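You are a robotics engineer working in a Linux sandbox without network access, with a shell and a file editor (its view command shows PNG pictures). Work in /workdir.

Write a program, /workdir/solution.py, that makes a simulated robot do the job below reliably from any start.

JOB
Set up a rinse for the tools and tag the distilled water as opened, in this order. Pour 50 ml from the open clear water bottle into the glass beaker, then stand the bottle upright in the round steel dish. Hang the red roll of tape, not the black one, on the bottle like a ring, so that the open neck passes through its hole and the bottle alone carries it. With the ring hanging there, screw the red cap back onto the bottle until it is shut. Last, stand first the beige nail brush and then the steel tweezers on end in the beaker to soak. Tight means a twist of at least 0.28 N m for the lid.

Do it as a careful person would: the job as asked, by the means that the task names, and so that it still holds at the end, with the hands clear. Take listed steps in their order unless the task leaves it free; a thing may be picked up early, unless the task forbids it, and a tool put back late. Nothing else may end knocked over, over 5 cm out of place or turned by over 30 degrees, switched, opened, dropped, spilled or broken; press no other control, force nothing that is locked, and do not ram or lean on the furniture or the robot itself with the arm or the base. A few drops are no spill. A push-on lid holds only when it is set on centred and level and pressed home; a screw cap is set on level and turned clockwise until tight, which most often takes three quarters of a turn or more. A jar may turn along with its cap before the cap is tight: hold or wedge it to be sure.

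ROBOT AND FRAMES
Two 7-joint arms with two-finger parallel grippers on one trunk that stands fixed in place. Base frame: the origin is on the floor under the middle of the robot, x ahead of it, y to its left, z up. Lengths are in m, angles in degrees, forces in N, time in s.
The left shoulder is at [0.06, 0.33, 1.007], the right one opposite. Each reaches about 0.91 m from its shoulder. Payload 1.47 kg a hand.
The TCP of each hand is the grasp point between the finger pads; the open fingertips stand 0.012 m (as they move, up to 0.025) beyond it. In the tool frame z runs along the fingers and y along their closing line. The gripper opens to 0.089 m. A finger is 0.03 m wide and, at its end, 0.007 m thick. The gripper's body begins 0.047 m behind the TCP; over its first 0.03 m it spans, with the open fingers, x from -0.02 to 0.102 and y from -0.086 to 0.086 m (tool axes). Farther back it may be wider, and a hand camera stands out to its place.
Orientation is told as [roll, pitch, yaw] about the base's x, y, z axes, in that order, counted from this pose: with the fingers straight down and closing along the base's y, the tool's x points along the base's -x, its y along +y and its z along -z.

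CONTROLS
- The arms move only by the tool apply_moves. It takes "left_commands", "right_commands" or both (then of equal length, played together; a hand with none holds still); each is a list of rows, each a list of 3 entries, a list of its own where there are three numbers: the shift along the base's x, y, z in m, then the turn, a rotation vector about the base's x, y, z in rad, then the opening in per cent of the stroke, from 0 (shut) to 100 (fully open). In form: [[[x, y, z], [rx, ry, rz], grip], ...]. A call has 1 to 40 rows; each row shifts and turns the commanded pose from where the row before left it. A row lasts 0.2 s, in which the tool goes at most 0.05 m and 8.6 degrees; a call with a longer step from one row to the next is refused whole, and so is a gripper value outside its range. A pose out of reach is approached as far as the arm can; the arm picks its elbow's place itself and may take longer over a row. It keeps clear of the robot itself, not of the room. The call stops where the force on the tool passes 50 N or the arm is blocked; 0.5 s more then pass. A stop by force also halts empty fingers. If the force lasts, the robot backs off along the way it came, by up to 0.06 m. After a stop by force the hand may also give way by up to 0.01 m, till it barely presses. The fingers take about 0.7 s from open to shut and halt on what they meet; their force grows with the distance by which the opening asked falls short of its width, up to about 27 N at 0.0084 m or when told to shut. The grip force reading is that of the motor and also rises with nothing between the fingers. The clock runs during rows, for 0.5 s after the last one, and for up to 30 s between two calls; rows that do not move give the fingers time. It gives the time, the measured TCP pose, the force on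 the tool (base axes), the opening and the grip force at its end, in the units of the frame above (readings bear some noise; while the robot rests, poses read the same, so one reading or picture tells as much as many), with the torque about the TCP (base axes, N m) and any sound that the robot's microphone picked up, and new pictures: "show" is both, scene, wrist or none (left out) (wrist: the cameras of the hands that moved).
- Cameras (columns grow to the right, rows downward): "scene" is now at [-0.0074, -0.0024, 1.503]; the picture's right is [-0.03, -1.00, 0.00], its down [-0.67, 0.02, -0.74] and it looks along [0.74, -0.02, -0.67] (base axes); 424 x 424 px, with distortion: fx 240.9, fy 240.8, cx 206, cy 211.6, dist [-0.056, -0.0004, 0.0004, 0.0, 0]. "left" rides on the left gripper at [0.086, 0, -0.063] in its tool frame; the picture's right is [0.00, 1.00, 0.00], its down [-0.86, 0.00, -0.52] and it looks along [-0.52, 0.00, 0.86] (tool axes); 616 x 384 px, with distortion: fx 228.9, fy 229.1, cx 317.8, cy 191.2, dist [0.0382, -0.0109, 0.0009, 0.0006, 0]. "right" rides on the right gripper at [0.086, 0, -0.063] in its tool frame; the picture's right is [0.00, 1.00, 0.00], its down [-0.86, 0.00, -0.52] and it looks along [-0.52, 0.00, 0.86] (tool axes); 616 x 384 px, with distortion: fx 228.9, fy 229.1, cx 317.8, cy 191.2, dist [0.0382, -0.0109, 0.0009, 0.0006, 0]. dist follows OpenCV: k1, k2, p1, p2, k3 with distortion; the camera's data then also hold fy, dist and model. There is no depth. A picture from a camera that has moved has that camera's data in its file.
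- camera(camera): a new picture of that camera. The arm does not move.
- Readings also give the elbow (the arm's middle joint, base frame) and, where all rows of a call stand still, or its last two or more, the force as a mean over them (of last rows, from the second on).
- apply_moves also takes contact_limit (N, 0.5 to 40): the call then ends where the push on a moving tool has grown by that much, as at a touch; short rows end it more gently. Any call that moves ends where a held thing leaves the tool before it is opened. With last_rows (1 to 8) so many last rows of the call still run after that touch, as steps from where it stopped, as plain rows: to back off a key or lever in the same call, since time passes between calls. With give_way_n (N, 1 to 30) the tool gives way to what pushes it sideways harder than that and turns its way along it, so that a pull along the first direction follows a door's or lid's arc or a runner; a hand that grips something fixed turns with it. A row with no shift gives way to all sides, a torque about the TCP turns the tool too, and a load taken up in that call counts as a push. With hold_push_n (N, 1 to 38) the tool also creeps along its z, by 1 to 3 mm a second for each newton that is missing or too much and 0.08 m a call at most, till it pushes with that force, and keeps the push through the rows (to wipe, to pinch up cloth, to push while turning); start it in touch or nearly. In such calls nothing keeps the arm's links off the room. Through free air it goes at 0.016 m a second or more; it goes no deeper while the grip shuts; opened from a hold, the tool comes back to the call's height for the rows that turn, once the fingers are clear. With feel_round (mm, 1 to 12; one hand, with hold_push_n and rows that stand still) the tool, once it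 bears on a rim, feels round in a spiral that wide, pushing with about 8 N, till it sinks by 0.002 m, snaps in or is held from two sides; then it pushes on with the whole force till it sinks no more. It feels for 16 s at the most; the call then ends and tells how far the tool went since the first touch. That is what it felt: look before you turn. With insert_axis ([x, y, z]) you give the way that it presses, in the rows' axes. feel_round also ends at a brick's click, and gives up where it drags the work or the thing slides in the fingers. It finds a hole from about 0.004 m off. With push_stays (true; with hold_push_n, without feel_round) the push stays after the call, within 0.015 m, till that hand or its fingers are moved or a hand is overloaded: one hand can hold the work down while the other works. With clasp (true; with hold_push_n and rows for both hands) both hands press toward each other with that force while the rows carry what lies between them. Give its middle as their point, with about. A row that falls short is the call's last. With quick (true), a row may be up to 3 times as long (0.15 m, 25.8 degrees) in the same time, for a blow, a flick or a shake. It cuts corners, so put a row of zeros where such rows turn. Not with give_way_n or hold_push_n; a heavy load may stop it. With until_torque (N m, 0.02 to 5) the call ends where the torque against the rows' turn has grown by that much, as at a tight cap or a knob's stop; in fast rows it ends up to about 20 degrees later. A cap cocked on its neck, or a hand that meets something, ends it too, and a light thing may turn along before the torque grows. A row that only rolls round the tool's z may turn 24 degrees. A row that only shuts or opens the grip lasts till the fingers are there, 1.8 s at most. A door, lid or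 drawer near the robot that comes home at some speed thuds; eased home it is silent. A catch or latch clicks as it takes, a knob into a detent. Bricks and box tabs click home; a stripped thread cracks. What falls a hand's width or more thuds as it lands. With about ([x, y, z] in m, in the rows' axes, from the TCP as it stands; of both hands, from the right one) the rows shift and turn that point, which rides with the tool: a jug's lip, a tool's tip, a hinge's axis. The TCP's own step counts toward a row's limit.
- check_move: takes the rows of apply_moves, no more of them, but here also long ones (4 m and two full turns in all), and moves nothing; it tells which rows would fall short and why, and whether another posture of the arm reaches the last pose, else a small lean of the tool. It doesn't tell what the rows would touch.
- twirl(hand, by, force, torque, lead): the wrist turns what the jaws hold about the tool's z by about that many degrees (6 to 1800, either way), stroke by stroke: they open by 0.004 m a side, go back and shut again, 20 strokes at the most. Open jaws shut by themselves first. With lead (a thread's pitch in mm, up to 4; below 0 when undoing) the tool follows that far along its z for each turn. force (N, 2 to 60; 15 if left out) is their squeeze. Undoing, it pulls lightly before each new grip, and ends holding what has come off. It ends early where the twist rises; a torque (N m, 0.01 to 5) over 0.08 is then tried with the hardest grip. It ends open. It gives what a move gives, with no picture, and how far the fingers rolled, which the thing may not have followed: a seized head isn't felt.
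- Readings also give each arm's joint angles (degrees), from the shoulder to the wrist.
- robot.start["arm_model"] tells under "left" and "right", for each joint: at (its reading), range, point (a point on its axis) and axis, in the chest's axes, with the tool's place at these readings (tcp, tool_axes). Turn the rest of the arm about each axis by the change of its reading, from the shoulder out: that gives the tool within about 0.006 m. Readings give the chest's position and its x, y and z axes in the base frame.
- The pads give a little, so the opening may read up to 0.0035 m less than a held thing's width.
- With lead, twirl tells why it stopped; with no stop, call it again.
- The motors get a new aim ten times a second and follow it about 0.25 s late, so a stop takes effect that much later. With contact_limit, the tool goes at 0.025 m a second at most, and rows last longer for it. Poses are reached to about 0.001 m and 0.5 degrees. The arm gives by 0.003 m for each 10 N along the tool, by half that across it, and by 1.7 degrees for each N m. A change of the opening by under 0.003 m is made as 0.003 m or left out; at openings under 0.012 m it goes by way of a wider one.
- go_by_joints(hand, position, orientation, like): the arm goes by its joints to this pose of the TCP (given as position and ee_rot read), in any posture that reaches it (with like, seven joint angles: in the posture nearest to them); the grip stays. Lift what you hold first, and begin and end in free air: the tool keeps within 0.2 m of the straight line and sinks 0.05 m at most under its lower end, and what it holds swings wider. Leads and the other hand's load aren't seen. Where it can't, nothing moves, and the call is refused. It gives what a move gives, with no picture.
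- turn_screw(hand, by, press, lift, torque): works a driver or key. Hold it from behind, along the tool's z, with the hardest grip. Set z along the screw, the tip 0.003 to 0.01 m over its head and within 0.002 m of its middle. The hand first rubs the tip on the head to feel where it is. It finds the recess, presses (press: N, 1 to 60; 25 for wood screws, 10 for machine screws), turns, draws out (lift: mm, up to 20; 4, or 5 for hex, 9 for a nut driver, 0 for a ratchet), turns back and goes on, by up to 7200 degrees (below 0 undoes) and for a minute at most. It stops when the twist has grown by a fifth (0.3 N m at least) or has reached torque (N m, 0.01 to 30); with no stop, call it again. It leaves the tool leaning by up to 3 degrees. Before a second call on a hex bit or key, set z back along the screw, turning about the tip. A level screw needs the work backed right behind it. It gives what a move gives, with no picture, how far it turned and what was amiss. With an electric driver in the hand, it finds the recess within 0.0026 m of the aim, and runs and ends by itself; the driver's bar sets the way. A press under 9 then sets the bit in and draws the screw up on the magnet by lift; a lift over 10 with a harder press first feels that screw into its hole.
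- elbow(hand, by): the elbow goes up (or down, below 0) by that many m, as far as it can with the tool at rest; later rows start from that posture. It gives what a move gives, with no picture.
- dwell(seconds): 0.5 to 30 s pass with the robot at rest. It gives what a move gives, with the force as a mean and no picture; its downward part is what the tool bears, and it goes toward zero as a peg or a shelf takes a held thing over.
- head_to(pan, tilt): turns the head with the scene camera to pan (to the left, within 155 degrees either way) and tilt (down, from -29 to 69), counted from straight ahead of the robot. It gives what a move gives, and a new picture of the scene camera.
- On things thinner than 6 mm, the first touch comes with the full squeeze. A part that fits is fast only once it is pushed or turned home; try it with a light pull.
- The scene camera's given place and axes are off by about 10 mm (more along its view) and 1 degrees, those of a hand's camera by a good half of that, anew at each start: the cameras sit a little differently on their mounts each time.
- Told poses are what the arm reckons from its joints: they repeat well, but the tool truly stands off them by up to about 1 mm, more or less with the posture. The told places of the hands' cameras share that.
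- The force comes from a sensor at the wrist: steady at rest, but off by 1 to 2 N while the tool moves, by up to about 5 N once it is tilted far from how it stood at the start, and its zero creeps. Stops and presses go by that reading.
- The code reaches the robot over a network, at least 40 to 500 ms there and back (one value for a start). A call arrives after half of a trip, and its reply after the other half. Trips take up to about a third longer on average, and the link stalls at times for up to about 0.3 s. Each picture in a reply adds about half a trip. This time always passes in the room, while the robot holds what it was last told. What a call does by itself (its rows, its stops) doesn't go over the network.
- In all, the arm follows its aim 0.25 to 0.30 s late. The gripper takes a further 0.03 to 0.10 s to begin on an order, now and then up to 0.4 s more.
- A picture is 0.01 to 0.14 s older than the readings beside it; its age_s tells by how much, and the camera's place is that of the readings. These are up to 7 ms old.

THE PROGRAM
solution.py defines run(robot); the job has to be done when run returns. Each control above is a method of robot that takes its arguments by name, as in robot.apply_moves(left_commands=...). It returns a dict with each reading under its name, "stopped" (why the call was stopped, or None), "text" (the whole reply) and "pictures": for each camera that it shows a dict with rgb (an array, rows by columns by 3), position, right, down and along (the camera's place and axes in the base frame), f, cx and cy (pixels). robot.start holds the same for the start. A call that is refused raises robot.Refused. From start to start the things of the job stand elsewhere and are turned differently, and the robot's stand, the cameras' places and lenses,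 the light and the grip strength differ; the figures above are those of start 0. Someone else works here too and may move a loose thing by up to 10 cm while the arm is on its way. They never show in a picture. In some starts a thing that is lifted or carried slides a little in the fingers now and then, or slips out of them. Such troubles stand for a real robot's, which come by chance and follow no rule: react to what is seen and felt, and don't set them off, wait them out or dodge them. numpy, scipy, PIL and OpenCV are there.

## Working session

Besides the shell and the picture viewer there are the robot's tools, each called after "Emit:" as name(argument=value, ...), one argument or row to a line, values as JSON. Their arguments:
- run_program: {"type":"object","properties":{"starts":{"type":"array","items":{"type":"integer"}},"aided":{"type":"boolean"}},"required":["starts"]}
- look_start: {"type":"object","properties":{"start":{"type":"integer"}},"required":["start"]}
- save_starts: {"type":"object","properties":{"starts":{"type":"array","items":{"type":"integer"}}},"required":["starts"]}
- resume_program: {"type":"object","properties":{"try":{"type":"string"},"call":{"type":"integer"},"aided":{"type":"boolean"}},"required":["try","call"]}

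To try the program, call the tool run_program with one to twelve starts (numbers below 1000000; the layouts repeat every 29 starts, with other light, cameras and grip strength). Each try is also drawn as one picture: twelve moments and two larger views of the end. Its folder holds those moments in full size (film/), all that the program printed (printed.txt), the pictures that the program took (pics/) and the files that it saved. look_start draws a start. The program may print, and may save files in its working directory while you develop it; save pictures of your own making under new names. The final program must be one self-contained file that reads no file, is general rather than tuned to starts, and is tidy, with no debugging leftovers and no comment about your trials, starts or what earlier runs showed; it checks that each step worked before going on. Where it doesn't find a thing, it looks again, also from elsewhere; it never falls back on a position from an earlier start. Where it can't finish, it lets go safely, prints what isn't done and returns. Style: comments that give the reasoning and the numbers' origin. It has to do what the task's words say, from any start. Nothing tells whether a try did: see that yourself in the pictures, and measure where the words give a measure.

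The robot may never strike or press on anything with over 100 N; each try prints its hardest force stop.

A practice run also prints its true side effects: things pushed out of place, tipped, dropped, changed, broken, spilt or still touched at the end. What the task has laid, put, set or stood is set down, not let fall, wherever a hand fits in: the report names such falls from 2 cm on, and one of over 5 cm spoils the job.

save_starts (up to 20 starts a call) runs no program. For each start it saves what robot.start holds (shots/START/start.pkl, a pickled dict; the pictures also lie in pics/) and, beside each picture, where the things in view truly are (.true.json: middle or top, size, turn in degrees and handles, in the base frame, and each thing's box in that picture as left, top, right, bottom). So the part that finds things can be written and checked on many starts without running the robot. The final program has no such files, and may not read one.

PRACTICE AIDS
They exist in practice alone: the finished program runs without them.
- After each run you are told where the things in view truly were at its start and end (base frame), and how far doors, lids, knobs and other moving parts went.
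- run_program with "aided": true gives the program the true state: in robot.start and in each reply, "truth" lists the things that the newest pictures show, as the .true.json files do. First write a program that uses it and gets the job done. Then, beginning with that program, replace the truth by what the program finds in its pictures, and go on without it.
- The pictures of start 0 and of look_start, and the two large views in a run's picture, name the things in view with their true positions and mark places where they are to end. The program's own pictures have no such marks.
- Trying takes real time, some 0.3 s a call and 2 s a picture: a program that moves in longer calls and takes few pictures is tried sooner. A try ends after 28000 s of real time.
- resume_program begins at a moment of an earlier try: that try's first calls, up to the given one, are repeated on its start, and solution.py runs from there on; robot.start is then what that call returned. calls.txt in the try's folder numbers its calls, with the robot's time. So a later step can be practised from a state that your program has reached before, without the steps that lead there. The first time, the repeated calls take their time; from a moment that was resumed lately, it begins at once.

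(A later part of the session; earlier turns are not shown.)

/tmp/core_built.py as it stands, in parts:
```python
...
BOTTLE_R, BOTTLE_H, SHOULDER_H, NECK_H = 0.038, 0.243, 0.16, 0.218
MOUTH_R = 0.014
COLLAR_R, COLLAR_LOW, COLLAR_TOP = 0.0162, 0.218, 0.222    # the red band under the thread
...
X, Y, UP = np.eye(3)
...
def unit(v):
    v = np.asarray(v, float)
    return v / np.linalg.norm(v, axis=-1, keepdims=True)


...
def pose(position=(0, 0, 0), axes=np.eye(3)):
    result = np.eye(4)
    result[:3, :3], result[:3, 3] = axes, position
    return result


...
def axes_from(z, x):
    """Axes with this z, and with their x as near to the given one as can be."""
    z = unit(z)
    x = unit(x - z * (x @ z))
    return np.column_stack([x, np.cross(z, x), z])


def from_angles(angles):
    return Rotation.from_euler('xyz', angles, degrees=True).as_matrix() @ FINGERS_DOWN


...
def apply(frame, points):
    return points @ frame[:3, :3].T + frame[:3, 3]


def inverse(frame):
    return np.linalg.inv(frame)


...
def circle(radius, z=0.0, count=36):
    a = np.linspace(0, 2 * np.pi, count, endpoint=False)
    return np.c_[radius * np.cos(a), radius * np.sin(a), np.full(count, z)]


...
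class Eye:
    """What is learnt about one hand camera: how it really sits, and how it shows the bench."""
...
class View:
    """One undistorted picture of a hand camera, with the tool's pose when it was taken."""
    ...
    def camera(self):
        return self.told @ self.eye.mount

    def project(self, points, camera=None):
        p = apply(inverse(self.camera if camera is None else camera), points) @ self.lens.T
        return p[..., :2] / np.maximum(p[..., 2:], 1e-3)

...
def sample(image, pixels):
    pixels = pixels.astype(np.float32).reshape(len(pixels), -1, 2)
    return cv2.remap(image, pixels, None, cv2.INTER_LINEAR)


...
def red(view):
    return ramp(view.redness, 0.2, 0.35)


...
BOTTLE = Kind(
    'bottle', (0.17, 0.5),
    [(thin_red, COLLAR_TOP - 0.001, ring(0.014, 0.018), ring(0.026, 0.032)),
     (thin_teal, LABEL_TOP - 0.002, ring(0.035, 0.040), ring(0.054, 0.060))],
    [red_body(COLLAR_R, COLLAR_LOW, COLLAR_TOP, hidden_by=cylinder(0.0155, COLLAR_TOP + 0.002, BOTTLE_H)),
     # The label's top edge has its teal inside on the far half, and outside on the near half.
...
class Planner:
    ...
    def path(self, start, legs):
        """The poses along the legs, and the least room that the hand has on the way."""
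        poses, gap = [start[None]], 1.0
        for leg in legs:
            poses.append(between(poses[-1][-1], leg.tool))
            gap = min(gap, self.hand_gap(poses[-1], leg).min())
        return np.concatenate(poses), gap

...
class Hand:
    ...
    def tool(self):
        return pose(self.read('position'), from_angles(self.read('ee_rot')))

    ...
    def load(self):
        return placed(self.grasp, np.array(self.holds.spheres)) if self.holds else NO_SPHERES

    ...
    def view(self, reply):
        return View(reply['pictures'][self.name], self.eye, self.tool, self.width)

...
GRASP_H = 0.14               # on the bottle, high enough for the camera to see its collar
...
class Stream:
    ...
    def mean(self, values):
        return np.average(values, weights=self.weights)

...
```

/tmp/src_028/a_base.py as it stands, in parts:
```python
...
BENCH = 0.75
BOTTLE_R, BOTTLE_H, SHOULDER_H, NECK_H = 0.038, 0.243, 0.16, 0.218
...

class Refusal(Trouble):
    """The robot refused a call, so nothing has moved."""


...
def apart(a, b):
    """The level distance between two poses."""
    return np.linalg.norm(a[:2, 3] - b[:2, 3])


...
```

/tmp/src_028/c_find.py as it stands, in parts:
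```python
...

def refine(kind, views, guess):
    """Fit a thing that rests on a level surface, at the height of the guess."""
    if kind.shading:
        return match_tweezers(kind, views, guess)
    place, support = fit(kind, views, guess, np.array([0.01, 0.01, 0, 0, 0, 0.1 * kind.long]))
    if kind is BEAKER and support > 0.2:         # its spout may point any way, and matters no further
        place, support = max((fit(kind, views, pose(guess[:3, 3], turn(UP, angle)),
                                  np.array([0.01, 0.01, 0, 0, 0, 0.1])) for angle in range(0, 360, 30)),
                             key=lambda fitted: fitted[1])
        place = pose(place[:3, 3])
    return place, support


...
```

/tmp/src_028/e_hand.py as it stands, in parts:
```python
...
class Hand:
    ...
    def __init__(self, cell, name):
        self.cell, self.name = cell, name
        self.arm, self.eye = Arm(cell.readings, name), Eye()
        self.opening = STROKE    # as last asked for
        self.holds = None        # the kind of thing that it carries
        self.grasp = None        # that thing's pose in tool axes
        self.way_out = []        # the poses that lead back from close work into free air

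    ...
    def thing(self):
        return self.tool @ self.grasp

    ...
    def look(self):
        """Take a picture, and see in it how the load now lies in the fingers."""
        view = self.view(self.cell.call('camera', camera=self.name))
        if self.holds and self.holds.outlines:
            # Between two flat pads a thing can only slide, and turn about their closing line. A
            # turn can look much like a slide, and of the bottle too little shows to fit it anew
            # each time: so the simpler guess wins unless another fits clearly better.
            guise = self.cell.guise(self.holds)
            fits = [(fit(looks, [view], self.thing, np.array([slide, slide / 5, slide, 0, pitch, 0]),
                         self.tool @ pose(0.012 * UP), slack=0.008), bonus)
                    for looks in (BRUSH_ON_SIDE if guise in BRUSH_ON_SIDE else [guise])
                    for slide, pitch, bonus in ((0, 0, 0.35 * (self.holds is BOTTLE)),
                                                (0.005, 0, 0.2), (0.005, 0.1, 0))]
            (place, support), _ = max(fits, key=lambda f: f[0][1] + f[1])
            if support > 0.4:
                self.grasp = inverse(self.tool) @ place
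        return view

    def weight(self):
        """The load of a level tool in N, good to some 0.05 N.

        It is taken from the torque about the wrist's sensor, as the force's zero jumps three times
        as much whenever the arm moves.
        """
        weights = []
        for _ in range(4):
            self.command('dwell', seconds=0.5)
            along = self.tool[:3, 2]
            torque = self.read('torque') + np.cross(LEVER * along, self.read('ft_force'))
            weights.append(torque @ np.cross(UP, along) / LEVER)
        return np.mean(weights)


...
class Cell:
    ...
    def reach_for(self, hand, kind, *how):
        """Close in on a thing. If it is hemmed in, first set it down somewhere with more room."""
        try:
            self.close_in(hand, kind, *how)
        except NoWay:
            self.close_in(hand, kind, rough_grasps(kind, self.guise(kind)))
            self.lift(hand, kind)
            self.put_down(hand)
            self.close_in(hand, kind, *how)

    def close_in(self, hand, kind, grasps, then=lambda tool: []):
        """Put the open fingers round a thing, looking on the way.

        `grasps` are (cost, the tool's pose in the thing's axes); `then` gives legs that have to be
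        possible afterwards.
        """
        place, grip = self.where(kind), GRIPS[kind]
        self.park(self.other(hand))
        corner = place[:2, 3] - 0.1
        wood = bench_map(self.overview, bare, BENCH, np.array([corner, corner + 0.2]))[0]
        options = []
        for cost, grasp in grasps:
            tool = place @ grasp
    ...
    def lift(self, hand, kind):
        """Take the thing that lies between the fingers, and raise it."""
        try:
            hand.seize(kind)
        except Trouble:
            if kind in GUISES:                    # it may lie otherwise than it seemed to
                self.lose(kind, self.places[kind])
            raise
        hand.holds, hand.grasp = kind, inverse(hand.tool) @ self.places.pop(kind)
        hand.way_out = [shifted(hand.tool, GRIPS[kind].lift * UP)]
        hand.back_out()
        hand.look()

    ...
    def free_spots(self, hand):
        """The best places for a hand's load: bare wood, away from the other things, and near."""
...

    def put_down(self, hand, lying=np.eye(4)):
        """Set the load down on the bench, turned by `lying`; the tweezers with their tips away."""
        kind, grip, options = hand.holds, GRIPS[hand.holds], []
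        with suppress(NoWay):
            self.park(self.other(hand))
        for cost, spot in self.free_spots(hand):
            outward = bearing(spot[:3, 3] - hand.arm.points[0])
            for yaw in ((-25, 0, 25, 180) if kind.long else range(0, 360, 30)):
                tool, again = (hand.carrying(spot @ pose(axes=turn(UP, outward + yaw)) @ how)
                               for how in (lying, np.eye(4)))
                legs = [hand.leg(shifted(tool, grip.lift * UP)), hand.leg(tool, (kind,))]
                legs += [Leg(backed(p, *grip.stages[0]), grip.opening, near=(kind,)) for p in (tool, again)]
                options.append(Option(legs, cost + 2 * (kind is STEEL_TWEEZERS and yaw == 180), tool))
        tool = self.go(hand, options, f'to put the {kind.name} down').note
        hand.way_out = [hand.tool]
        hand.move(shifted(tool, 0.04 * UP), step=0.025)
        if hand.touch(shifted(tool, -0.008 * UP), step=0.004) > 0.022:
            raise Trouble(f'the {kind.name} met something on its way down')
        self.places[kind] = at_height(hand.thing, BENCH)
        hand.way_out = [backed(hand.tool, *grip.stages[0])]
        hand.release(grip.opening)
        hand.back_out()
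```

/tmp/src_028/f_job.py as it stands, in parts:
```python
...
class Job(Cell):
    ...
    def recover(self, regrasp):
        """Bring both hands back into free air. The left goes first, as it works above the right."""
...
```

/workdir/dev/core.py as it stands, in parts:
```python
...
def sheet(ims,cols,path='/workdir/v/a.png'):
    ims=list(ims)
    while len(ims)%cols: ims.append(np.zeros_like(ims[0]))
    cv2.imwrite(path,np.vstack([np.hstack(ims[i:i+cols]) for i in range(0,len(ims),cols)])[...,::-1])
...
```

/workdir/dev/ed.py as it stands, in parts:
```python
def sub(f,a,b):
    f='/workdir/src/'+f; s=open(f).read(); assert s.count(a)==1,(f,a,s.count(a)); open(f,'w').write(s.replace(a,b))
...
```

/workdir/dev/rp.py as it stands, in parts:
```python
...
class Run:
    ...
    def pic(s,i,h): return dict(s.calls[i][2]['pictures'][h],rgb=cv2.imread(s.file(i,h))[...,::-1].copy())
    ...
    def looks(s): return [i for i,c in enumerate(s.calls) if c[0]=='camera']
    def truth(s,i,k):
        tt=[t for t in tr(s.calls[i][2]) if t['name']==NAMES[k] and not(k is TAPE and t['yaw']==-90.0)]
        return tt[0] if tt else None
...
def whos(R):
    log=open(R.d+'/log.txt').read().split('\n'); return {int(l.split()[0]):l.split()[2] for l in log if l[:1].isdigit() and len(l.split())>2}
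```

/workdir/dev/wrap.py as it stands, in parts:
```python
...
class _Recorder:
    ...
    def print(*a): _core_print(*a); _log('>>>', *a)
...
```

```bash
cd /workdir; cat src/b_camera.py | sed -n 1,150p
```

```text
# ------------------------------------------------------------------------------------- cameras

class Eye:
    """What is learnt about one hand camera: how it really sits, and how it shows the bench."""

    def __init__(self):
        self.mount = np.eye(4)
        self.wood = np.ones(3, np.float32)


class View:
    """One undistorted picture of a hand camera, with the tool's pose when it was taken."""

    def __init__(self, picture, eye, tool, width):
        self.eye, self.tool, self.width = eye, tool, width
        self.lens = np.array([[picture['f'], 0, picture['cx']],
                              [0, picture['fy'], picture['cy']], [0, 0, 1.0]])
        self.told = pose(picture['position'],
                         np.column_stack([picture[k] for k in ('right', 'down', 'along')]))
        self.size = picture['rgb'].shape[1::-1]
        maps = cv2.initUndistortRectifyMap(self.lens, np.array(picture['dist'], float), None,
                                           self.lens, self.size, cv2.CV_32FC1)
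        self.rgb = cv2.remap(picture['rgb'], *maps, cv2.INTER_CUBIC, None, cv2.BORDER_REPLICATE)
        self.covered = cv2.remap(np.ones(self.size[::-1], np.float32), *maps, cv2.INTER_LINEAR)

    @property
    def camera(self):
        return self.told @ self.eye.mount

    def project(self, points, camera=None):
        p = apply(inverse(self.camera if camera is None else camera), points) @ self.lens.T
        return p[..., :2] / np.maximum(p[..., 2:], 1e-3)

    def rays(self, pixels):
        """Directions in the camera's own axes."""
        return np.c_[pixels, np.ones(len(pixels))] @ np.linalg.inv(self.lens).T

    def without(self, bodies):
        """This view, less what the bodies cover. Each is the hull of spheres (x, y, z, radius)."""
        ball = np.vstack([np.roll(circle(1.08, count=12), k, 1) for k in range(3)])
        other = copy.copy(self)
        other.clear = self.clear.copy()
        for spheres in bodies:
            points = (spheres[:, None, :3] + (spheres[:, None, 3:] + 0.003) * ball).reshape(-1, 3)
            points = points[apply(inverse(self.camera), points)[:, 2] > 0.01]
            if len(points):
                cv2.fillConvexPoly(other.clear, cv2.convexHull(self.project(points).astype(np.int32)), 0)
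        return other

    @cached_property
    def clear(self):
        """1 where the picture shows the room, 0 on the hand's own fingers."""
        mask = self.covered.copy()
        tip, inner = tip_reach(self.width), self.width / 2
        plate = [[x, y, z] for x in (-0.016, 0.016) for y in (inner - 0.001, inner + 0.014)
                 for z in (tip - 0.002, tip - 0.05)]
        link = [[x, y, z] for x in (-0.012, 0.016)
                for y, z in ((inner - 0.004, tip - 0.045), (inner + 0.016, tip - 0.04),
                             (0.06 + 0.6 * inner, tip - 0.075), (inner - 0.004, tip - 0.07))]
        for part in (plate, link):
            for side in (1, -1):
                pixels = self.project(apply(self.tool, np.array(part) * [1, side, 1]))
                cv2.fillConvexPoly(mask, cv2.convexHull(pixels.astype(np.int32)), 0)
        return mask

    # Colours are divided by that of the bench, which cancels the camera's cast: bare wood then
    # has equal channels in light and in shadow.
    @cached_property
    def colour(self):
        return cv2.GaussianBlur(self.rgb.astype(np.float32), (0, 0), 0.7) / self.eye.wood

    @cached_property
    def grey(self):
        return self.colour.mean(2)

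    @cached_property
    def redness(self):
        r, g = self.colour[..., 0], self.colour[..., 1]
        return (r - g) / (r + g + 0.1)

    @cached_property
    def yellowness(self):
        g, b = self.colour[..., 1], self.colour[..., 2]
        return (g - b) / (g + b + 0.1)

    @cached_property
    def red_level(self):
        """Unlike the ratio above this is linear, so a blurred edge stays in its place."""
        return self.colour[..., 0] - self.colour[..., 1]

    @cached_property
    def warm_level(self):
        return self.colour[..., 0] - self.colour[..., 2]

    @cached_property
    def shade(self):
        """Lower than the wood's both where steel is dark and where it glints, white as it is."""
        return self.colour[..., 0] + self.warm_level

    @cached_property
    def warmth(self):
        """1 on wood and about 0.7 on steel, however bright either is."""
        return 1 + 2 * self.warm_level / (self.colour[..., 0] + self.colour[..., 2] + 0.1)

    @cached_property
    def thin_dark(self):
        """By what share a line of up to 9 px is darker than its surroundings."""
        around = cv2.morphologyEx(self.grey, cv2.MORPH_CLOSE,
                                  cv2.getStructuringElement(cv2.MORPH_ELLIPSE, (9, 9)))
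        return (around - self.grey) / (around + 0.05)


def sample(image, pixels):
    pixels = pixels.astype(np.float32).reshape(len(pixels), -1, 2)
    return cv2.remap(image, pixels, None, cv2.INTER_LINEAR)


def edge_offsets(image, pixels, normals, reach, scale=None):
    """How far along each normal the image falls most steeply (in px), and by how much."""
    steps = np.arange(-reach - 1.5, reach + 1.6, 0.5)
    profile = sample(image, pixels[:, None] + steps[:, None] * normals[:, None])
    fall = profile[:, :-4] - profile[:, 4:]
    return peak_offsets(fall, steps[2:-2], reach)


def line_offsets(image, pixels, normals, reach, scale):
    """How far along each normal a dark line of 2 mm lies (in px), and by what share it is darker."""
    steps = np.arange(-reach - 0.5, reach + 0.6, 0.5)
    half = 0.001 * scale[:, None]

    def profile(aside):
        return sample(image, pixels[:, None] + (steps + aside)[..., None] * normals[:, None])

    middle = (profile(-0.6 * half) + profile(0 * half) + profile(0.6 * half)) / 3
    beside = np.array([profile(side * (1.3 * half + 2.5)) for side in (1, -1)])
    darker = (beside.min(0) + beside.mean(0) - 2 * middle) / (beside.sum(0) + 0.1)
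    # The lens spreads a line over some 3 px, so a thinner one looks paler than it is.
    return peak_offsets(darker * np.clip(1.5 / half, 1, 2.5), steps, reach)


def peak_offsets(response, steps, reach):
    """The best local peak of each row, nearer ones preferred, to a fraction of a step."""
    before, middle, after = response[:, :-2], response[:, 1:-1], response[:, 2:]
    peaks = np.where((middle >= before) & (middle > after), middle, 0)
    best = np.argmax(peaks * (1 - 0.5 * (steps[1:-1] / reach) ** 2), 1)
    rows = np.arange(len(best))
    a, b, c = before[rows, best], middle[rows, best], after[rows, best]
    fraction = np.clip(0.5 * (a - c) / np.minimum(a - 2 * b + c, -1e-9), -0.5, 0.5)
    return steps[1:-1][best] + fraction * (steps[1] - steps[0]), peaks[rows, best]
```

```bash
cd /workdir/dev; export OMP_NUM_THREADS=1 OPENBLAS_NUM_THREADS=1; cat > t125.py <<'E'
# collect the in-hand bottle views of all runs
from rp import *
import re
D=[]
for d in sorted(glob.glob('/workdir/runs/0[12]*_start*')):
    if not os.path.exists(d+'/calls.pkl') or not os.path.exists(d+'/log.txt'): continue
    if int(d.split('/')[-1][:3])<18: continue
    try: R=Run(d)
    except Exception as e: print(d,'skip',e); continue
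    W=whos(R)
    for i in R.looks():
        if R.calls[i][1]['camera']=='right' and 0.055<R.state[i]['right_gripper_width']<0.075 and ('pour' in W.get(i,'') or 'dish' in W.get(i,'')) :
            r=R.state[i]
            D.append(dict(run=d.split('/')[-1],i=i,who=W[i],pic=R.pic(i,'right'),tool=pose(r['right_position'],from_angles(r['right_ee_rot'])),w=r['right_gripper_width'],cal=(R.eyes['right'].mount,R.eyes['right'].wood),truth=R.truth(i,BOTTLE) if 'truth' in R.calls[i][2] else None))
    print(d,len(D),flush=True)
for x in D: x['pic']['rgb']=cv2.imencode('.png',x['pic']['rgb'])[1]
pickle.dump(D,open('/tmp/inhand_b.pkl','wb'))
E
timeout 560 python3 t125.py | tail -50
```

```text
/workdir/runs/022_start3 205
/workdir/runs/022_start4 219
/workdir/runs/023_start10 229
/workdir/runs/023_start11 239
/workdir/runs/023_start3 249
/workdir/runs/023_start5 259
/workdir/runs/023_start6 269
/workdir/runs/023_start7 279
/workdir/runs/023_start8 289
/workdir/runs/023_start9 299
/workdir/runs/024_start12 322
/workdir/runs/024_start13 345
/workdir/runs/024_start14 368
/workdir/runs/024_start15 391
/workdir/runs/025_start300 406
/workdir/runs/025_start301 421
/workdir/runs/025_start302 436
/workdir/runs/025_start303 449
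/workdir/runs/026_start304 449
/workdir/runs/026_start305 449
/workdir/runs/026_start306 449
/workdir/runs/026_start307 449
/workdir/runs/027_start308 452
/workdir/runs/027_start309 455
/workdir/runs/027_start310 458
/workdir/runs/027_start311 461
/workdir/runs/028_start260 461
/workdir/runs/028_start312 461
/workdir/runs/028_start313 461
/workdir/runs/028_start314 461
/workdir/runs/028_start315 461
/workdir/runs/028_start316 461
/workdir/runs/028_start317 461
/workdir/runs/028_start318 461
/workdir/runs/028_start319 461
/workdir/runs/028_start320 461
/workdir/runs/028_start321 461
/workdir/runs/028_start322 461
/workdir/runs/029_start260 477
/workdir/runs/029_start323 492
/workdir/runs/029_start324 507
/workdir/runs/029_start325 544
/workdir/runs/029_start326 559
/workdir/runs/029_start327 572
/workdir/runs/029_start328 587
/workdir/runs/029_start329 602
/workdir/runs/029_start330 617
/workdir/runs/029_start331 632
/workdir/runs/029_start332 643
/workdir/runs/029_start333 658
```

```bash
cd /workdir/dev; export OMP_NUM_THREADS=1 OPENBLAS_NUM_THREADS=1; cat > ih.py <<'E'
from core import *
D=pickle.load(open('/tmp/inhand_b.pkl','rb'))
def V(x):
    e=Eye(); e.mount,e.wood=x['cal']; return View(dict(x['pic'],rgb=cv2.imdecode(x['pic']['rgb'],1)),e,x['tool'],x['w'])
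NOM=inverse(pose(GRASP_H*UP,axes_from(X,UP)))
RUNS=sorted({x['run'] for x in D})
E
cat > t126.py <<'E'
from ih import *
for run in RUNS:
    s=''
    for x in D:
        if x['run']!=run: continue
        v=V(x); m=(v.redness>0.25).astype(np.uint8); m[:,:170]=0; m[:,450:]=0; m[:120]=0
        n,l,st,c=cv2.connectedComponentsWithStats(m)
        if n<2: s+=' ?'; continue
        k=1+np.argmax(st[1:,4]); p=v.project(apply(v.tool@NOM,circle(COLLAR_R,COLLAR_LOW)))
        s+=f" {st[k,1]+st[k,3]-p[:,1].max():.0f}"
    print(run,s, [round(x['w']*1000,1) for x in D if x['run']==run][::100], 'bottom',round(p[:,1].max()))
E
python3 t126.py
```

```text
018_start220  -8 -9 -7 -8 -11 -9 [71.2] bottom 146
018_start221  ? 54 ? ? 118 78 [69.2] bottom 83
018_start222  263 123 109 107 85 62 [71.2] bottom 105
018_start223  ? 79 66 68 14 17 [71.1] bottom 118
018_start224  -3 -3 -0 -1 -4 -3 [71.6] bottom 127
018_start225  130 ? 53 58 261 ? [71.6] bottom 108
018_start226  188 69 ? ? 248 70 [71.2] bottom 93
018_start227  123 22 -5 -5 181 159 [68.8] bottom 131
019_start229  86 54 23 ? 128 127 [70.7] bottom 95
019_start230  111 9 223 221 80 48 [69.7] bottom 115
019_start231  139 41 ? ? 224 193 [69.9] bottom 101
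019_start244  -8 -6 -6 -6 -7 -7 [69.3] bottom 144
019_start245  -5 -0 1 3 -6 -4 [70.3] bottom 132
019_start246  186 52 ? ? 288 79 [71.6] bottom 95
019_start247  173 82 ? ? 207 200 [70.8] bottom 51
020_start248  109 ? ? ? 162 136 [69.1] bottom 108
020_start249  189 ? ? ? ? 215 [71.6] bottom 69
020_start250  -5 -2 -0 -2 -4 -5 [69.3] bottom 131
020_start251  259 115 106 104 95 158 [72.0] bottom 110
020_start252  116 91 75 74 93 56 [71.7] bottom 115
020_start253  136 140 ? ? 147 127 [71.6] bottom 102
020_start254  125 67 43 43 236 189 [71.2] bottom 110
020_start257  155 180 49 ? ? 125 182 [70.5] bottom 86
021_start258  109 76 308 309 101 138 [70.5] bottom 78
021_start259  127 33 ? ? 27 29 [69.7] bottom 100
021_start260  76 73 ? ? 150 122 [69.3] bottom 78
021_start261  119 52 28 29 185 151 [71.6] bottom 123
022_start1  111 31 ? ? ? ? ? ? ? ? ? ? ? ? [71.3] bottom 90
022_start2  144 ? 154 113 112 158 113 113 154 114 114 155 114 113 [70.8] bottom 104
022_start3  157 ? ? ? ? ? ? ? ? ? ? ? ? ? [70.0] bottom 90
022_start4  116 ? 73 62 58 72 53 52 76 54 54 73 ? 53 [70.3] bottom 90
023_start10  ? ? 283 ? 282 ? ? ? ? ? [71.6] bottom 102
023_start11  123 ? ? ? ? ? ? ? ? ? [69.5] bottom 100
023_start3  156 ? ? ? ? ? ? ? ? ? [70.0] bottom 91
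023_start5  17 29 31 29 31 28 40 54 74 76 [69.3] bottom 111
023_start6  107 ? ? 19 23 19 16 19 21 21 [69.4] bottom 111
023_start7  335 ? ? ? ? ? ? ? ? ? [71.3] bottom 49
023_start8  258 142 167 99 166 100 103 104 101 103 [71.0] bottom 107
023_start9  115 147 164 98 165 101 99 102 100 102 [69.2] bottom 106
024_start12  106 -2 0 -0 0 -3 -3 1 0 -0 0 -1 -0 0 -0 1 1 1 1 -0 -1 -1 -1 [69.2] bottom 124
024_start13  ? 139 ? 116 117 118 117 116 117 117 117 117 117 116 116 116 116 118 118 115 115 118 118 [70.5] bottom 122
024_start14  216 89 ? 76 76 75 75 76 75 77 77 78 78 77 77 76 76 78 79 78 78 78 79 [71.3] bottom 54
024_start15  119 39 ? ? ? ? ? ? ? ? ? ? ? 38 38 39 40 43 44 46 46 43 44 [70.8] bottom 90
025_start300  0 5 5 6 9 10 6 10 10 9 9 10 7 4 3 [71.3] bottom 126
025_start301  285 ? ? ? ? 34 35 36 30 37 34 35 33 27 25 [70.8] bottom 103
025_start302  126 154 129 148 126 147 128 148 128 147 127 149 126 64 196 [69.1] bottom 99
025_start303  281 181 159 ? 159 ? 158 ? 157 ? 157 316 77 [70.0] bottom 70
027_start308  227 78 40 [69.5] bottom 129
027_start309  170 ? 223 [70.5] bottom 47
027_start310  -9 -8 -7 [71.1] bottom 131
027_start311  133 156 133 [70.8] bottom 99
029_start260  177 162 67 55 ? 55 ? 54 ? 57 ? 54 ? 56 177 152 [66.7] bottom 80
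029_start323  107 3 23 25 24 25 22 27 25 28 22 28 24 35 35 [70.4] bottom 122
029_start324  159 127 110 101 106 101 108 103 107 103 109 105 106 ? ? [69.6] bottom 55
029_start325  156 179 180 179 180 180 180 183 180 181 181 180 180 180 180 182 183 181 182 180 184 180 181 197 193 196 196 197 207 207 203 204 205 212 217 215 204 [69.2] bottom 98
029_start326  239 42 31 ? 29 ? 32 ? 28 ? 29 ? 31 186 158 [71.2] bottom 96
029_start327  264 99 77 83 74 90 78 90 76 92 77 134 126 [70.5] bottom 114
029_start328  151 179 147 169 102 171 101 172 104 170 104 170 100 ? 101 [70.0] bottom 70
029_start329  158 ? ? ? ? ? ? ? ? ? ? ? ? 192 168 [71.5] bottom 75
029_start330  109 ? ? ? ? ? ? ? ? ? ? ? ? 197 153 [70.3] bottom 134
029_start331  126 144 122 142 124 140 118 138 125 140 121 140 121 242 185 [69.2] bottom 103
029_start332  80 149 125 ? 121 ? 123 ? 124 284 178 [69.8] bottom 93
029_start333  200 42 31 ? 30 ? 29 ? 28 ? 28 ? 28 270 65 [71.1] bottom 113
```

```bash
cd /workdir/dev; export OMP_NUM_THREADS=1 OPENBLAS_NUM_THREADS=1; cat > t127.py <<'E'
from ih import *
out=[]
for run in RUNS:
    X_=[x for x in D if x['run']==run]; x=X_[0]; v=V(x); c=inverse(v.tool)@v.told
    if run[:3] in('029','025','020'): print(run,c[:3,3]*1000,c[:3,2],round(x['pic']['f']),round(x['pic']['cy']),x['who'][-30:])
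    if run[:3] in('029','025','020'):
        im=v.rgb.copy()
        for b in (circle(COLLAR_R,COLLAR_LOW),circle(MOUTH_R,BOTTLE_H)):
            for p in v.project(apply(v.tool@NOM,b)): cv2.circle(im,tuple(np.clip(p,-999,999).astype(int).tolist()),1,(0,255,0),-1)
        im=im[:,158:458].copy(); cv2.putText(im,run[-3:],(2,370),0,.6,(255,255,0),2); out.append(im)
sheet(out,6)
E
python3 t127.py
```

```text
020_start248 [ 87.73   1.22 -62.29] [-0.52 -0.    0.85] 229 191 ist/pour/take_bottle/lift/look
020_start249 [ 87.5   -1.22 -62.99] [-0.52  0.    0.86] 229 191 ist/pour/take_bottle/lift/look
020_start250 [ 87.7    0.12 -61.47] [-0.52  0.    0.86] 229 191 ist/pour/take_bottle/lift/look
020_start251 [ 87.3   -0.88 -62.07] [-0.51 -0.    0.86] 229 191 ist/pour/take_bottle/lift/look
020_start252 [ 87.3   -1.77 -63.05] [-0.52  0.    0.85] 229 191 ist/pour/take_bottle/lift/look
020_start253 [ 87.21   0.17 -64.55] [-0.52 -0.    0.86] 229 191 ist/pour/take_bottle/lift/look
020_start254 [ 87.43   1.66 -64.08] [-0.52  0.    0.86] 229 191 ist/pour/take_bottle/lift/look
020_start257 [ 87.3    0.31 -64.9 ] [-0.52 -0.    0.86] 229 191 ake_bottle/reach_for/lift/look
025_start300 [ 85.2   -0.51 -61.05] [-0.52 -0.    0.86] 229 191 ist/pour/take_bottle/lift/look
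025_start301 [ 86.8   -0.99 -63.67] [-0.52  0.    0.86] 229 191 ist/pour/take_bottle/lift/look
025_start302 [ 87.46   0.3  -61.82] [-0.52 -0.    0.86] 229 191 ist/pour/take_bottle/lift/look
025_start303 [ 87.1   -0.7  -64.16] [-0.52  0.    0.86] 229 191 ist/pour/take_bottle/lift/look
029_start260 [ 87.54   0.15 -61.55] [-0.52 -0.    0.86] 229 191 ist/pour/take_bottle/lift/look
029_start323 [ 87.3   -0.04 -61.34] [-0.52  0.    0.86] 229 191 ist/pour/take_bottle/lift/look
029_start324 [ 87.3   -1.04 -64.37] [-0.51  0.    0.86] 229 191 ist/pour/take_bottle/lift/look
029_start325 [ 87.3    1.33 -63.03] [-0.52  0.    0.86] 229 191 ist/pour/take_bottle/lift/look
029_start326 [ 87.3    1.03 -62.88] [-0.52  0.    0.86] 229 191 ist/pour/take_bottle/lift/look
029_start327 [ 88.09   1.29 -64.08] [-0.52  0.    0.86] 229 191 ist/pour/take_bottle/lift/look
029_start328 [ 87.29  -0.95 -63.71] [-0.52  0.    0.85] 229 191 ist/pour/take_bottle/lift/look
029_start329 [ 87.36  -0.19 -62.03] [-0.52 -0.    0.86] 229 191 ist/pour/take_bottle/lift/look
029_start330 [ 87.51   1.08 -62.75] [-0.52  0.    0.85] 229 191 ist/pour/take_bottle/lift/look
029_start331 [ 88.    -0.87 -64.7 ] [-0.52 -0.    0.86] 229 191 ist/pour/take_bottle/lift/look
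029_start332 [ 86.9    0.67 -61.89] [-0.51 -0.    0.86] 229 191 ist/pour/take_bottle/lift/look
029_start333 [ 86.6    0.18 -64.71] [-0.52 -0.    0.86] 229 191 ist/pour/take_bottle/lift/look
```

View /workdir/v/a.png

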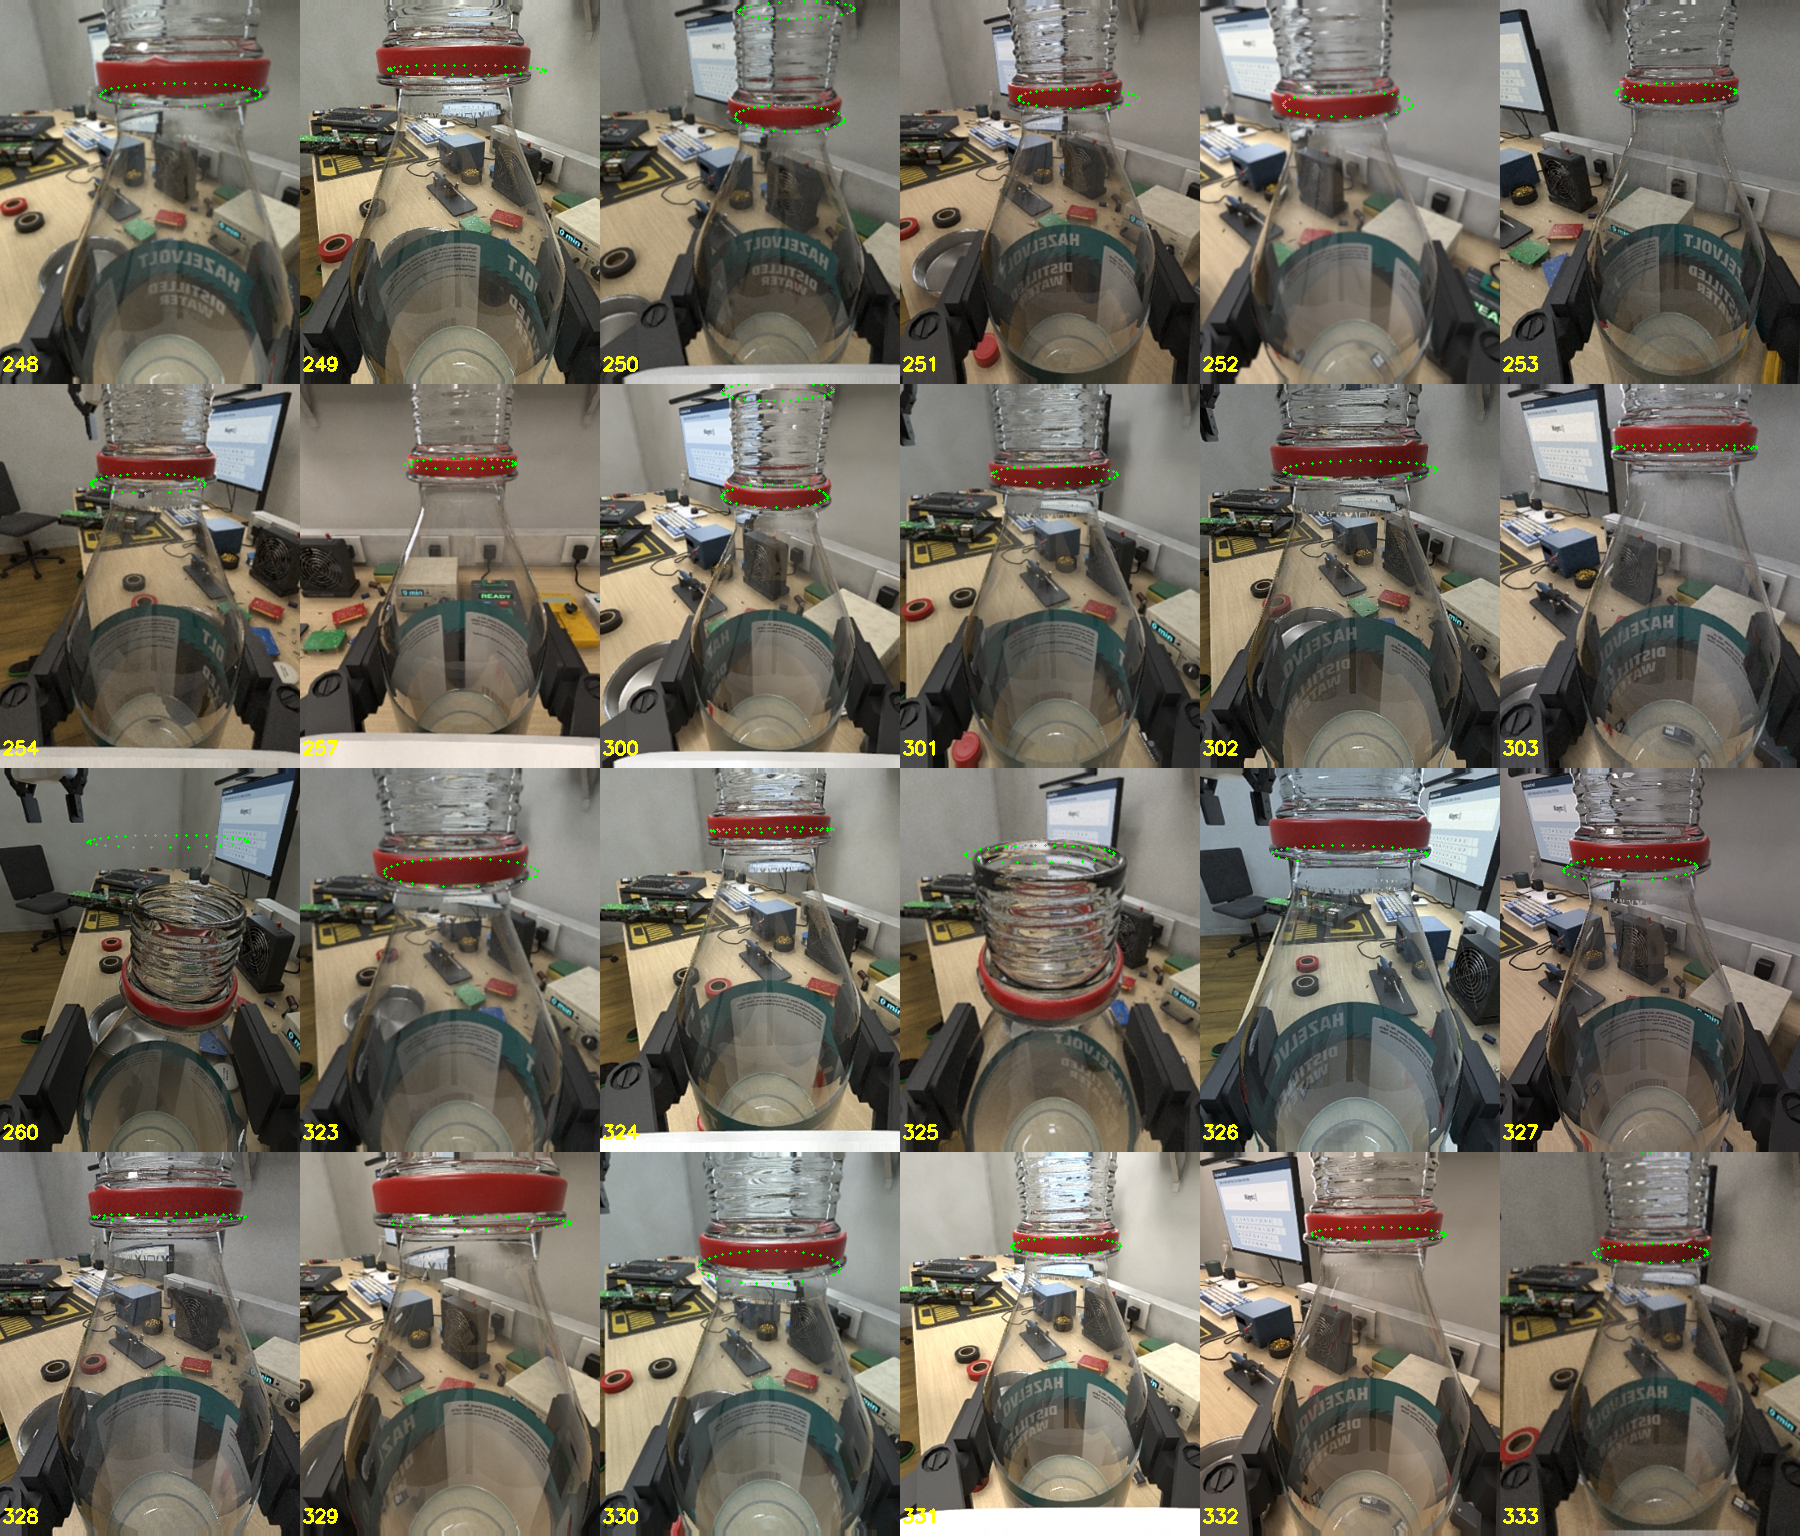

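```bash
cd /workdir/dev; export OMP_NUM_THREADS=1 OPENBLAS_NUM_THREADS=1; cat > t128.py <<'E'
from ih import *
def sag(view,place):
    band=circle(COLLAR_R,(COLLAR_LOW+COLLAR_TOP)/2,72)
    eye=apply(inverse(place),view.camera[:3,3])
    band=band[band[:,:2]@unit(eye[:2])>0.6*COLLAR_R]
    sags=np.arange(-0.01,0.065,0.0005)
    sh=sample(red(view),view.project(apply(place,band-sags[:,None,None]*UP))).mean(1)
    sh=np.convolve(sh,np.ones(7)/7,'same'); k=np.argmax(sh)
    other=sh[abs(sags-sags[k])>0.008].max()
    return sags[k],sh[k],other
if __name__=='__main__':
  for run in RUNS:
    S=np.array([sag(v,v.tool@NOM) for x in D if x['run']==run for v in [V(x)]])
    print(run,' '.join(f'{1000*s:.0f}' for s in S[:,0]),f'| min share {S[:,1].min():.2f} max other {S[:,2].max():.2f}')
E
python3 t128.py
```

```text
018_start220 -2 -2 -2 -2 -2 -2 | min share 0.60 max other 0.04
018_start221 -1 1 1 1 -1 -1 | min share 0.61 max other 0.00
018_start222 -0 -0 0 0 -1 -1 | min share 0.64 max other 0.06
018_start223 -1 -1 -0 0 3 3 | min share 0.63 max other 0.00
018_start224 -1 -0 0 0 -1 -0 | min share 0.66 max other 0.03
018_start225 0 1 2 2 0 -0 | min share 0.54 max other 0.06
018_start226 1 2 3 3 1 0 | min share 0.57 max other 0.00
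018_start227 -4 -4 -4 -4 -4 -3 | min share 0.76 max other 0.00
019_start229 -1 -1 -1 -0 -1 -0 | min share 0.62 max other 0.04
019_start230 -1 -1 0 0 -1 -1 | min share 0.59 max other 0.03
019_start231 -2 -1 -1 -1 1 0 | min share 0.66 max other 0.00
019_start244 -2 -1 -2 -1 -2 -2 | min share 0.59 max other 0.08
019_start245 -1 0 0 1 -1 -0 | min share 0.52 max other 0.00
019_start246 -2 -1 -0 -0 -1 -1 | min share 0.72 max other 0.00
019_start247 0 2 3 3 5 4 | min share 0.71 max other 0.05
020_start248 -1 -2 -1 -2 -2 -2 | min share 0.62 max other 0.03
020_start249 1 3 3 3 1 1 | min share 0.59 max other 0.05
020_start250 -1 -0 -0 -0 -1 -1 | min share 0.61 max other 0.00
020_start251 0 1 2 2 0 -0 | min share 0.55 max other 0.05
020_start252 1 2 2 2 1 1 | min share 0.56 max other 0.00
020_start253 1 2 3 3 1 0 | min share 0.62 max other 0.07
020_start254 -3 -4 -3 -3 -3 -3 | min share 0.71 max other 0.00
020_start257 2 0 2 2 2 0 0 | min share 0.59 max other 0.07
021_start258 -1 0 0 1 4 4 | min share 0.67 max other 0.03
021_start259 -0 2 3 2 5 5 | min share 0.64 max other 0.02
021_start260 4 5 5 5 5 5 | min share 0.76 max other 0.03
021_start261 -0 1 1 1 1 1 | min share 0.53 max other 0.05
022_start1 -1 -2 -2 -2 -2 -2 -2 -2 -2 -2 -2 -2 -2 -2 | min share 0.69 max other 0.03
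022_start2 0 2 2 2 1 2 2 2 2 2 2 2 2 2 | min share 0.71 max other 0.00
022_start3 0 1 1 1 1 1 1 1 1 2 1 2 1 1 | min share 0.68 max other 0.03
022_start4 1 3 4 5 5 3 4 4 4 4 4 4 4 4 | min share 0.56 max other 0.06
023_start10 -1 0 1 1 1 0 1 0 0 1 | min share 0.64 max other 0.00
023_start11 -1 -1 0 -0 0 1 -0 -0 0 -0 | min share 0.63 max other 0.04
023_start3 -1 -0 1 0 0 0 0 0 0 0 | min share 0.63 max other 0.03
023_start5 3 5 5 5 5 5 7 10 14 14 | min share 0.58 max other 0.05
023_start6 1 -0 1 3 2 3 3 3 3 3 | min share 0.60 max other 0.02
023_start7 -0 2 3 2 3 2 2 2 2 2 | min share 0.64 max other 0.03
023_start8 -1 1 1 0 0 0 0 0 0 0 | min share 0.63 max other 0.00
023_start9 -1 -1 -1 -1 -1 -1 -1 -1 -1 -1 | min share 0.59 max other 0.07
024_start12 -1 -0 0 -0 0 -1 -1 0 -0 -0 -0 -0 -0 -0 -0 0 0 0 0 -0 -0 -0 -0 | min share 0.68 max other 0.02
024_start13 -1 -1 -1 -1 -1 -1 -1 -1 -1 -1 -1 -1 -1 -1 -2 -2 -1 -1 -1 -2 -2 -1 -1 | min share 0.62 max other 0.03
024_start14 0 1 2 1 1 1 1 1 1 2 2 2 2 1 1 1 1 2 2 2 1 2 2 | min share 0.51 max other 0.01
024_start15 1 3 4 3 4 3 4 4 4 4 4 4 4 8 8 8 8 8 9 9 9 8 8 | min share 0.61 max other 0.00
025_start300 0 1 1 2 2 2 2 2 2 2 2 2 2 1 1 | min share 0.61 max other 0.00
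025_start301 1 2 3 3 3 7 7 7 6 7 6 7 6 5 5 | min share 0.66 max other 0.02
025_start302 -0 -0 0 1 -0 0 0 0 0 0 -0 1 -0 -1 -1 | min share 0.60 max other 0.05
025_start303 1 2 2 2 2 2 2 2 2 2 2 0 -0 | min share 0.60 max other 0.06
027_start308 -2 -2 -2 | min share 0.87 max other 0.00
027_start309 1 1 2 | min share 0.81 max other 0.03
027_start310 -2 -2 -1 | min share 0.91 max other 0.03
027_start311 0 1 -0 | min share 0.96 max other 0.04
029_start260 38 -1 1 1 1 1 1 1 1 1 2 1 1 1 0 0 | min share 0.44 max other 0.06
029_start323 -0 0 4 4 4 4 3 4 4 4 3 4 4 6 6 | min share 0.62 max other 0.04
029_start324 1 3 3 4 3 8 7 7 8 9 10 9 8 5 6 | min share 0.62 max other 0.00
029_start325 35 43 43 43 43 43 43 44 43 43 43 43 43 44 43 44 44 43 43 43 44 43 43 46 41 46 42 49 43 51 43 49 51 43 49 43 44 | min share 0.12 max other 0.14
029_start326 -2 -2 -2 -2 -2 -1 -2 -2 -2 -2 -2 -1 -1 -0 -1 | min share 0.66 max other 0.02
029_start327 -2 -1 -1 -0 -2 -1 -1 -1 -1 -1 -1 -1 -2 | min share 0.70 max other 0.06
029_start328 -0 2 1 2 1 2 1 2 2 2 2 2 1 -0 -0 | min share 0.59 max other 0.06
029_start329 -1 -1 -1 -0 -1 -0 -1 -0 -0 -0 -1 -0 -0 -2 -1 | min share 0.58 max other 0.01
029_start330 -2 -3 -3 -3 -3 -3 -3 -3 -3 -3 -3 -3 -3 -2 -3 | min share 0.61 max other 0.08
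029_start331 0 2 2 3 2 3 2 3 2 2 2 3 2 0 -0 | min share 0.57 max other 0.05
029_start332 -0 -1 -0 -0 -1 -0 -1 -0 -1 -1 -1 | min share 0.65 max other 0.05
029_start333 0 1 1 1 1 1 1 1 0 1 0 1 0 -1 -1 | min share 0.68 max other 0.00
```

```bash
cd /workdir/dev; export OMP_NUM_THREADS=1 OPENBLAS_NUM_THREADS=1; cat ed.py; cat > /tmp/e1.py <<'E'
from ed import *
sub('a_base.py','''class Refusal(Trouble):''','''class Loose(Trouble):
    """The load is still in the fingers, but so badly that it has to be taken anew."""


class Refusal(Trouble):''')
sub('c_find.py','''def refine(kind, views, guess):''','''def sag(view, bottle):
    """How far a held bottle has slid toward its foot, read from its collar's near side; or None.

    The collar scores 0.44 or more, and whatever else is red 0.14 at the most.
    """
    band = circle(COLLAR_R, (COLLAR_LOW + COLLAR_TOP) / 2, 72)
    band = band[band[:, :2] @ unit(apply(inverse(bottle), view.camera[:3, 3])[:2]) > 0.6 * COLLAR_R]
    sags = np.arange(-0.01, 0.065, 0.0005)
    scores = sample(red(view), view.project(apply(bottle, band - sags[:, None, None] * UP))).mean(1)
    scores = np.convolve(scores, np.ones(7) / 7, 'same')                 # as wide as the collar
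    return sags[np.argmax(scores)] if scores.max() > 0.3 else None


def refine(kind, views, guess):''')
sub('e_hand.py','''        if self.holds and self.holds.outlines:
            # Between two flat pads a thing can only slide, and turn about their closing line. A
            # turn can look much like a slide, and of the bottle too little shows to fit it anew
            # each time: so the simpler guess wins unless another fits clearly better.
''','''        if self.holds is BOTTLE:
            self.follow_collar(view)
        if self.holds and self.holds.outlines:
            # Between two flat pads a thing can only slide, and turn about their closing line. A
            # turn can look much like a slide, and of the bottle too little shows to fit it anew
            # each time: so the simpler guess wins unless another fits clearly better.
''')
sub('e_hand.py','''    def weight(self):''','''    def follow_collar(self, view):
        """The bottle can slide far without any change of width, until it swivels by its shoulder."""
        slid = sag(view, self.thing)
        if slid is not None and abs(slid) > 0.004:            # less may be the camera's own error
            self.grasp = self.grasp @ pose(-slid * UP)
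        if slid is None or inverse(self.grasp)[2, 3] > SHOULDER_H - 0.005:
            raise Loose('the bottle has slid down in the fingers')

    def weight(self):''')
sub('e_hand.py','''        self.way_out = []        # the poses''','''        self.origin = None       # the spot on the bench that it was taken from
        self.way_out = []        # the poses''')
sub('e_hand.py','''        hand.holds, hand.grasp = kind, inverse(hand.tool) @ self.places.pop(kind)
''','''        hand.holds, hand.grasp = kind, inverse(hand.tool) @ self.places.pop(kind)
        hand.origin = pose([*hand.thing[:2, 3], BENCH])
''')
sub('e_hand.py','''    def put_down(self, hand, lying=np.eye(4)):
        """Set the load down on the bench, turned by `lying`; the tweezers with their tips away."""
''','''    def put_down(self, hand, lying=np.eye(4), also=()):
        """Set the load down on a free spot or `also`, turned by `lying`; tweezers with their tips away."""
''')
sub('e_hand.py','''        for cost, spot in self.free_spots(hand):
''','''        for cost, spot in self.free_spots(hand) + [(2 * apart(spot, hand.tool), spot) for spot in also]:
''')
sub('f_job.py','''                self.put_down(hand)


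def persist(job, name, step):
    """Try a step up to seven times. After every third failure, what is held is taken anew."""
    for failures in range(7):
        try:
            if failures:
                job.recover(regrasp=failures % 3 == 0)
            step()
            return True
        except Trouble as trouble:
            print(f'{name}: {trouble}')
    return False
''','''                self.put_down(hand, also=[hand.origin])


def persist(job, name, step):
    """Try a step up to seven times. A load is taken anew if it is loose, and at every third failure."""
    loose = False
    for failures in range(7):
        try:
            if failures:
                job.recover(regrasp=loose or failures % 3 == 0)
            loose = False
            step()
            return True
        except Trouble as trouble:
            loose = loose or isinstance(trouble, Loose)
            print(f'{name}: {trouble}')
    return False
''')
E
PYTHONPATH=. python3 /tmp/e1.py; grep -n "def look" -A12 fake.py | head -60; grep -n "sag\|def fit\|C\.\w* *=" fake.py | head -30
```

```text
def sub(f,a,b):
    f='/workdir/src/'+f; s=open(f).read(); assert s.count(a)==1,(f,a,s.count(a)); open(f,'w').write(s.replace(a,b))
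def cut(f,a,b,new):
    f='/workdir/src/'+f; s=open(f).read(); assert s.count(a)==1,(f,a,s.count(a)); i=s.index(a); j=s.index(b,i+1) if b else len(s); open(f,'w').write(s[:i]+new+s[j:])
98:    def fit(kind,views,guess,spread,about=None,slack=0):
102:    C.View=FakeView; C.calibrate=lambda v:1000; C.learn_wood=lambda v:None; C.bench_area=lambda v:np.array([[F.edge,-.55],[F.edge+.36,.7]])
103:    C.fit=fit; C.refine=lambda k,v,g:fit(k,v,g,0); C.finds=lambda g,v,a,floor=BENCH:[(1,canon(k,F.P[k])) for k in [base(g)] if g is k and abs(F.P[k][2,3]-floor)<.02]; C.bench_map=lambda v,f,h,a:(np.ones(np.ceil((a[1]-a[0])/CELL).astype(int)[::-1],np.float32),None)
104:    C.gauge=lambda view,beaker: None if F.poured<3 else F.poured+F.rng.normal()*.7
105:    out=[]; C.print=lambda *a:out.append(' '.join(map(str,a)))
```

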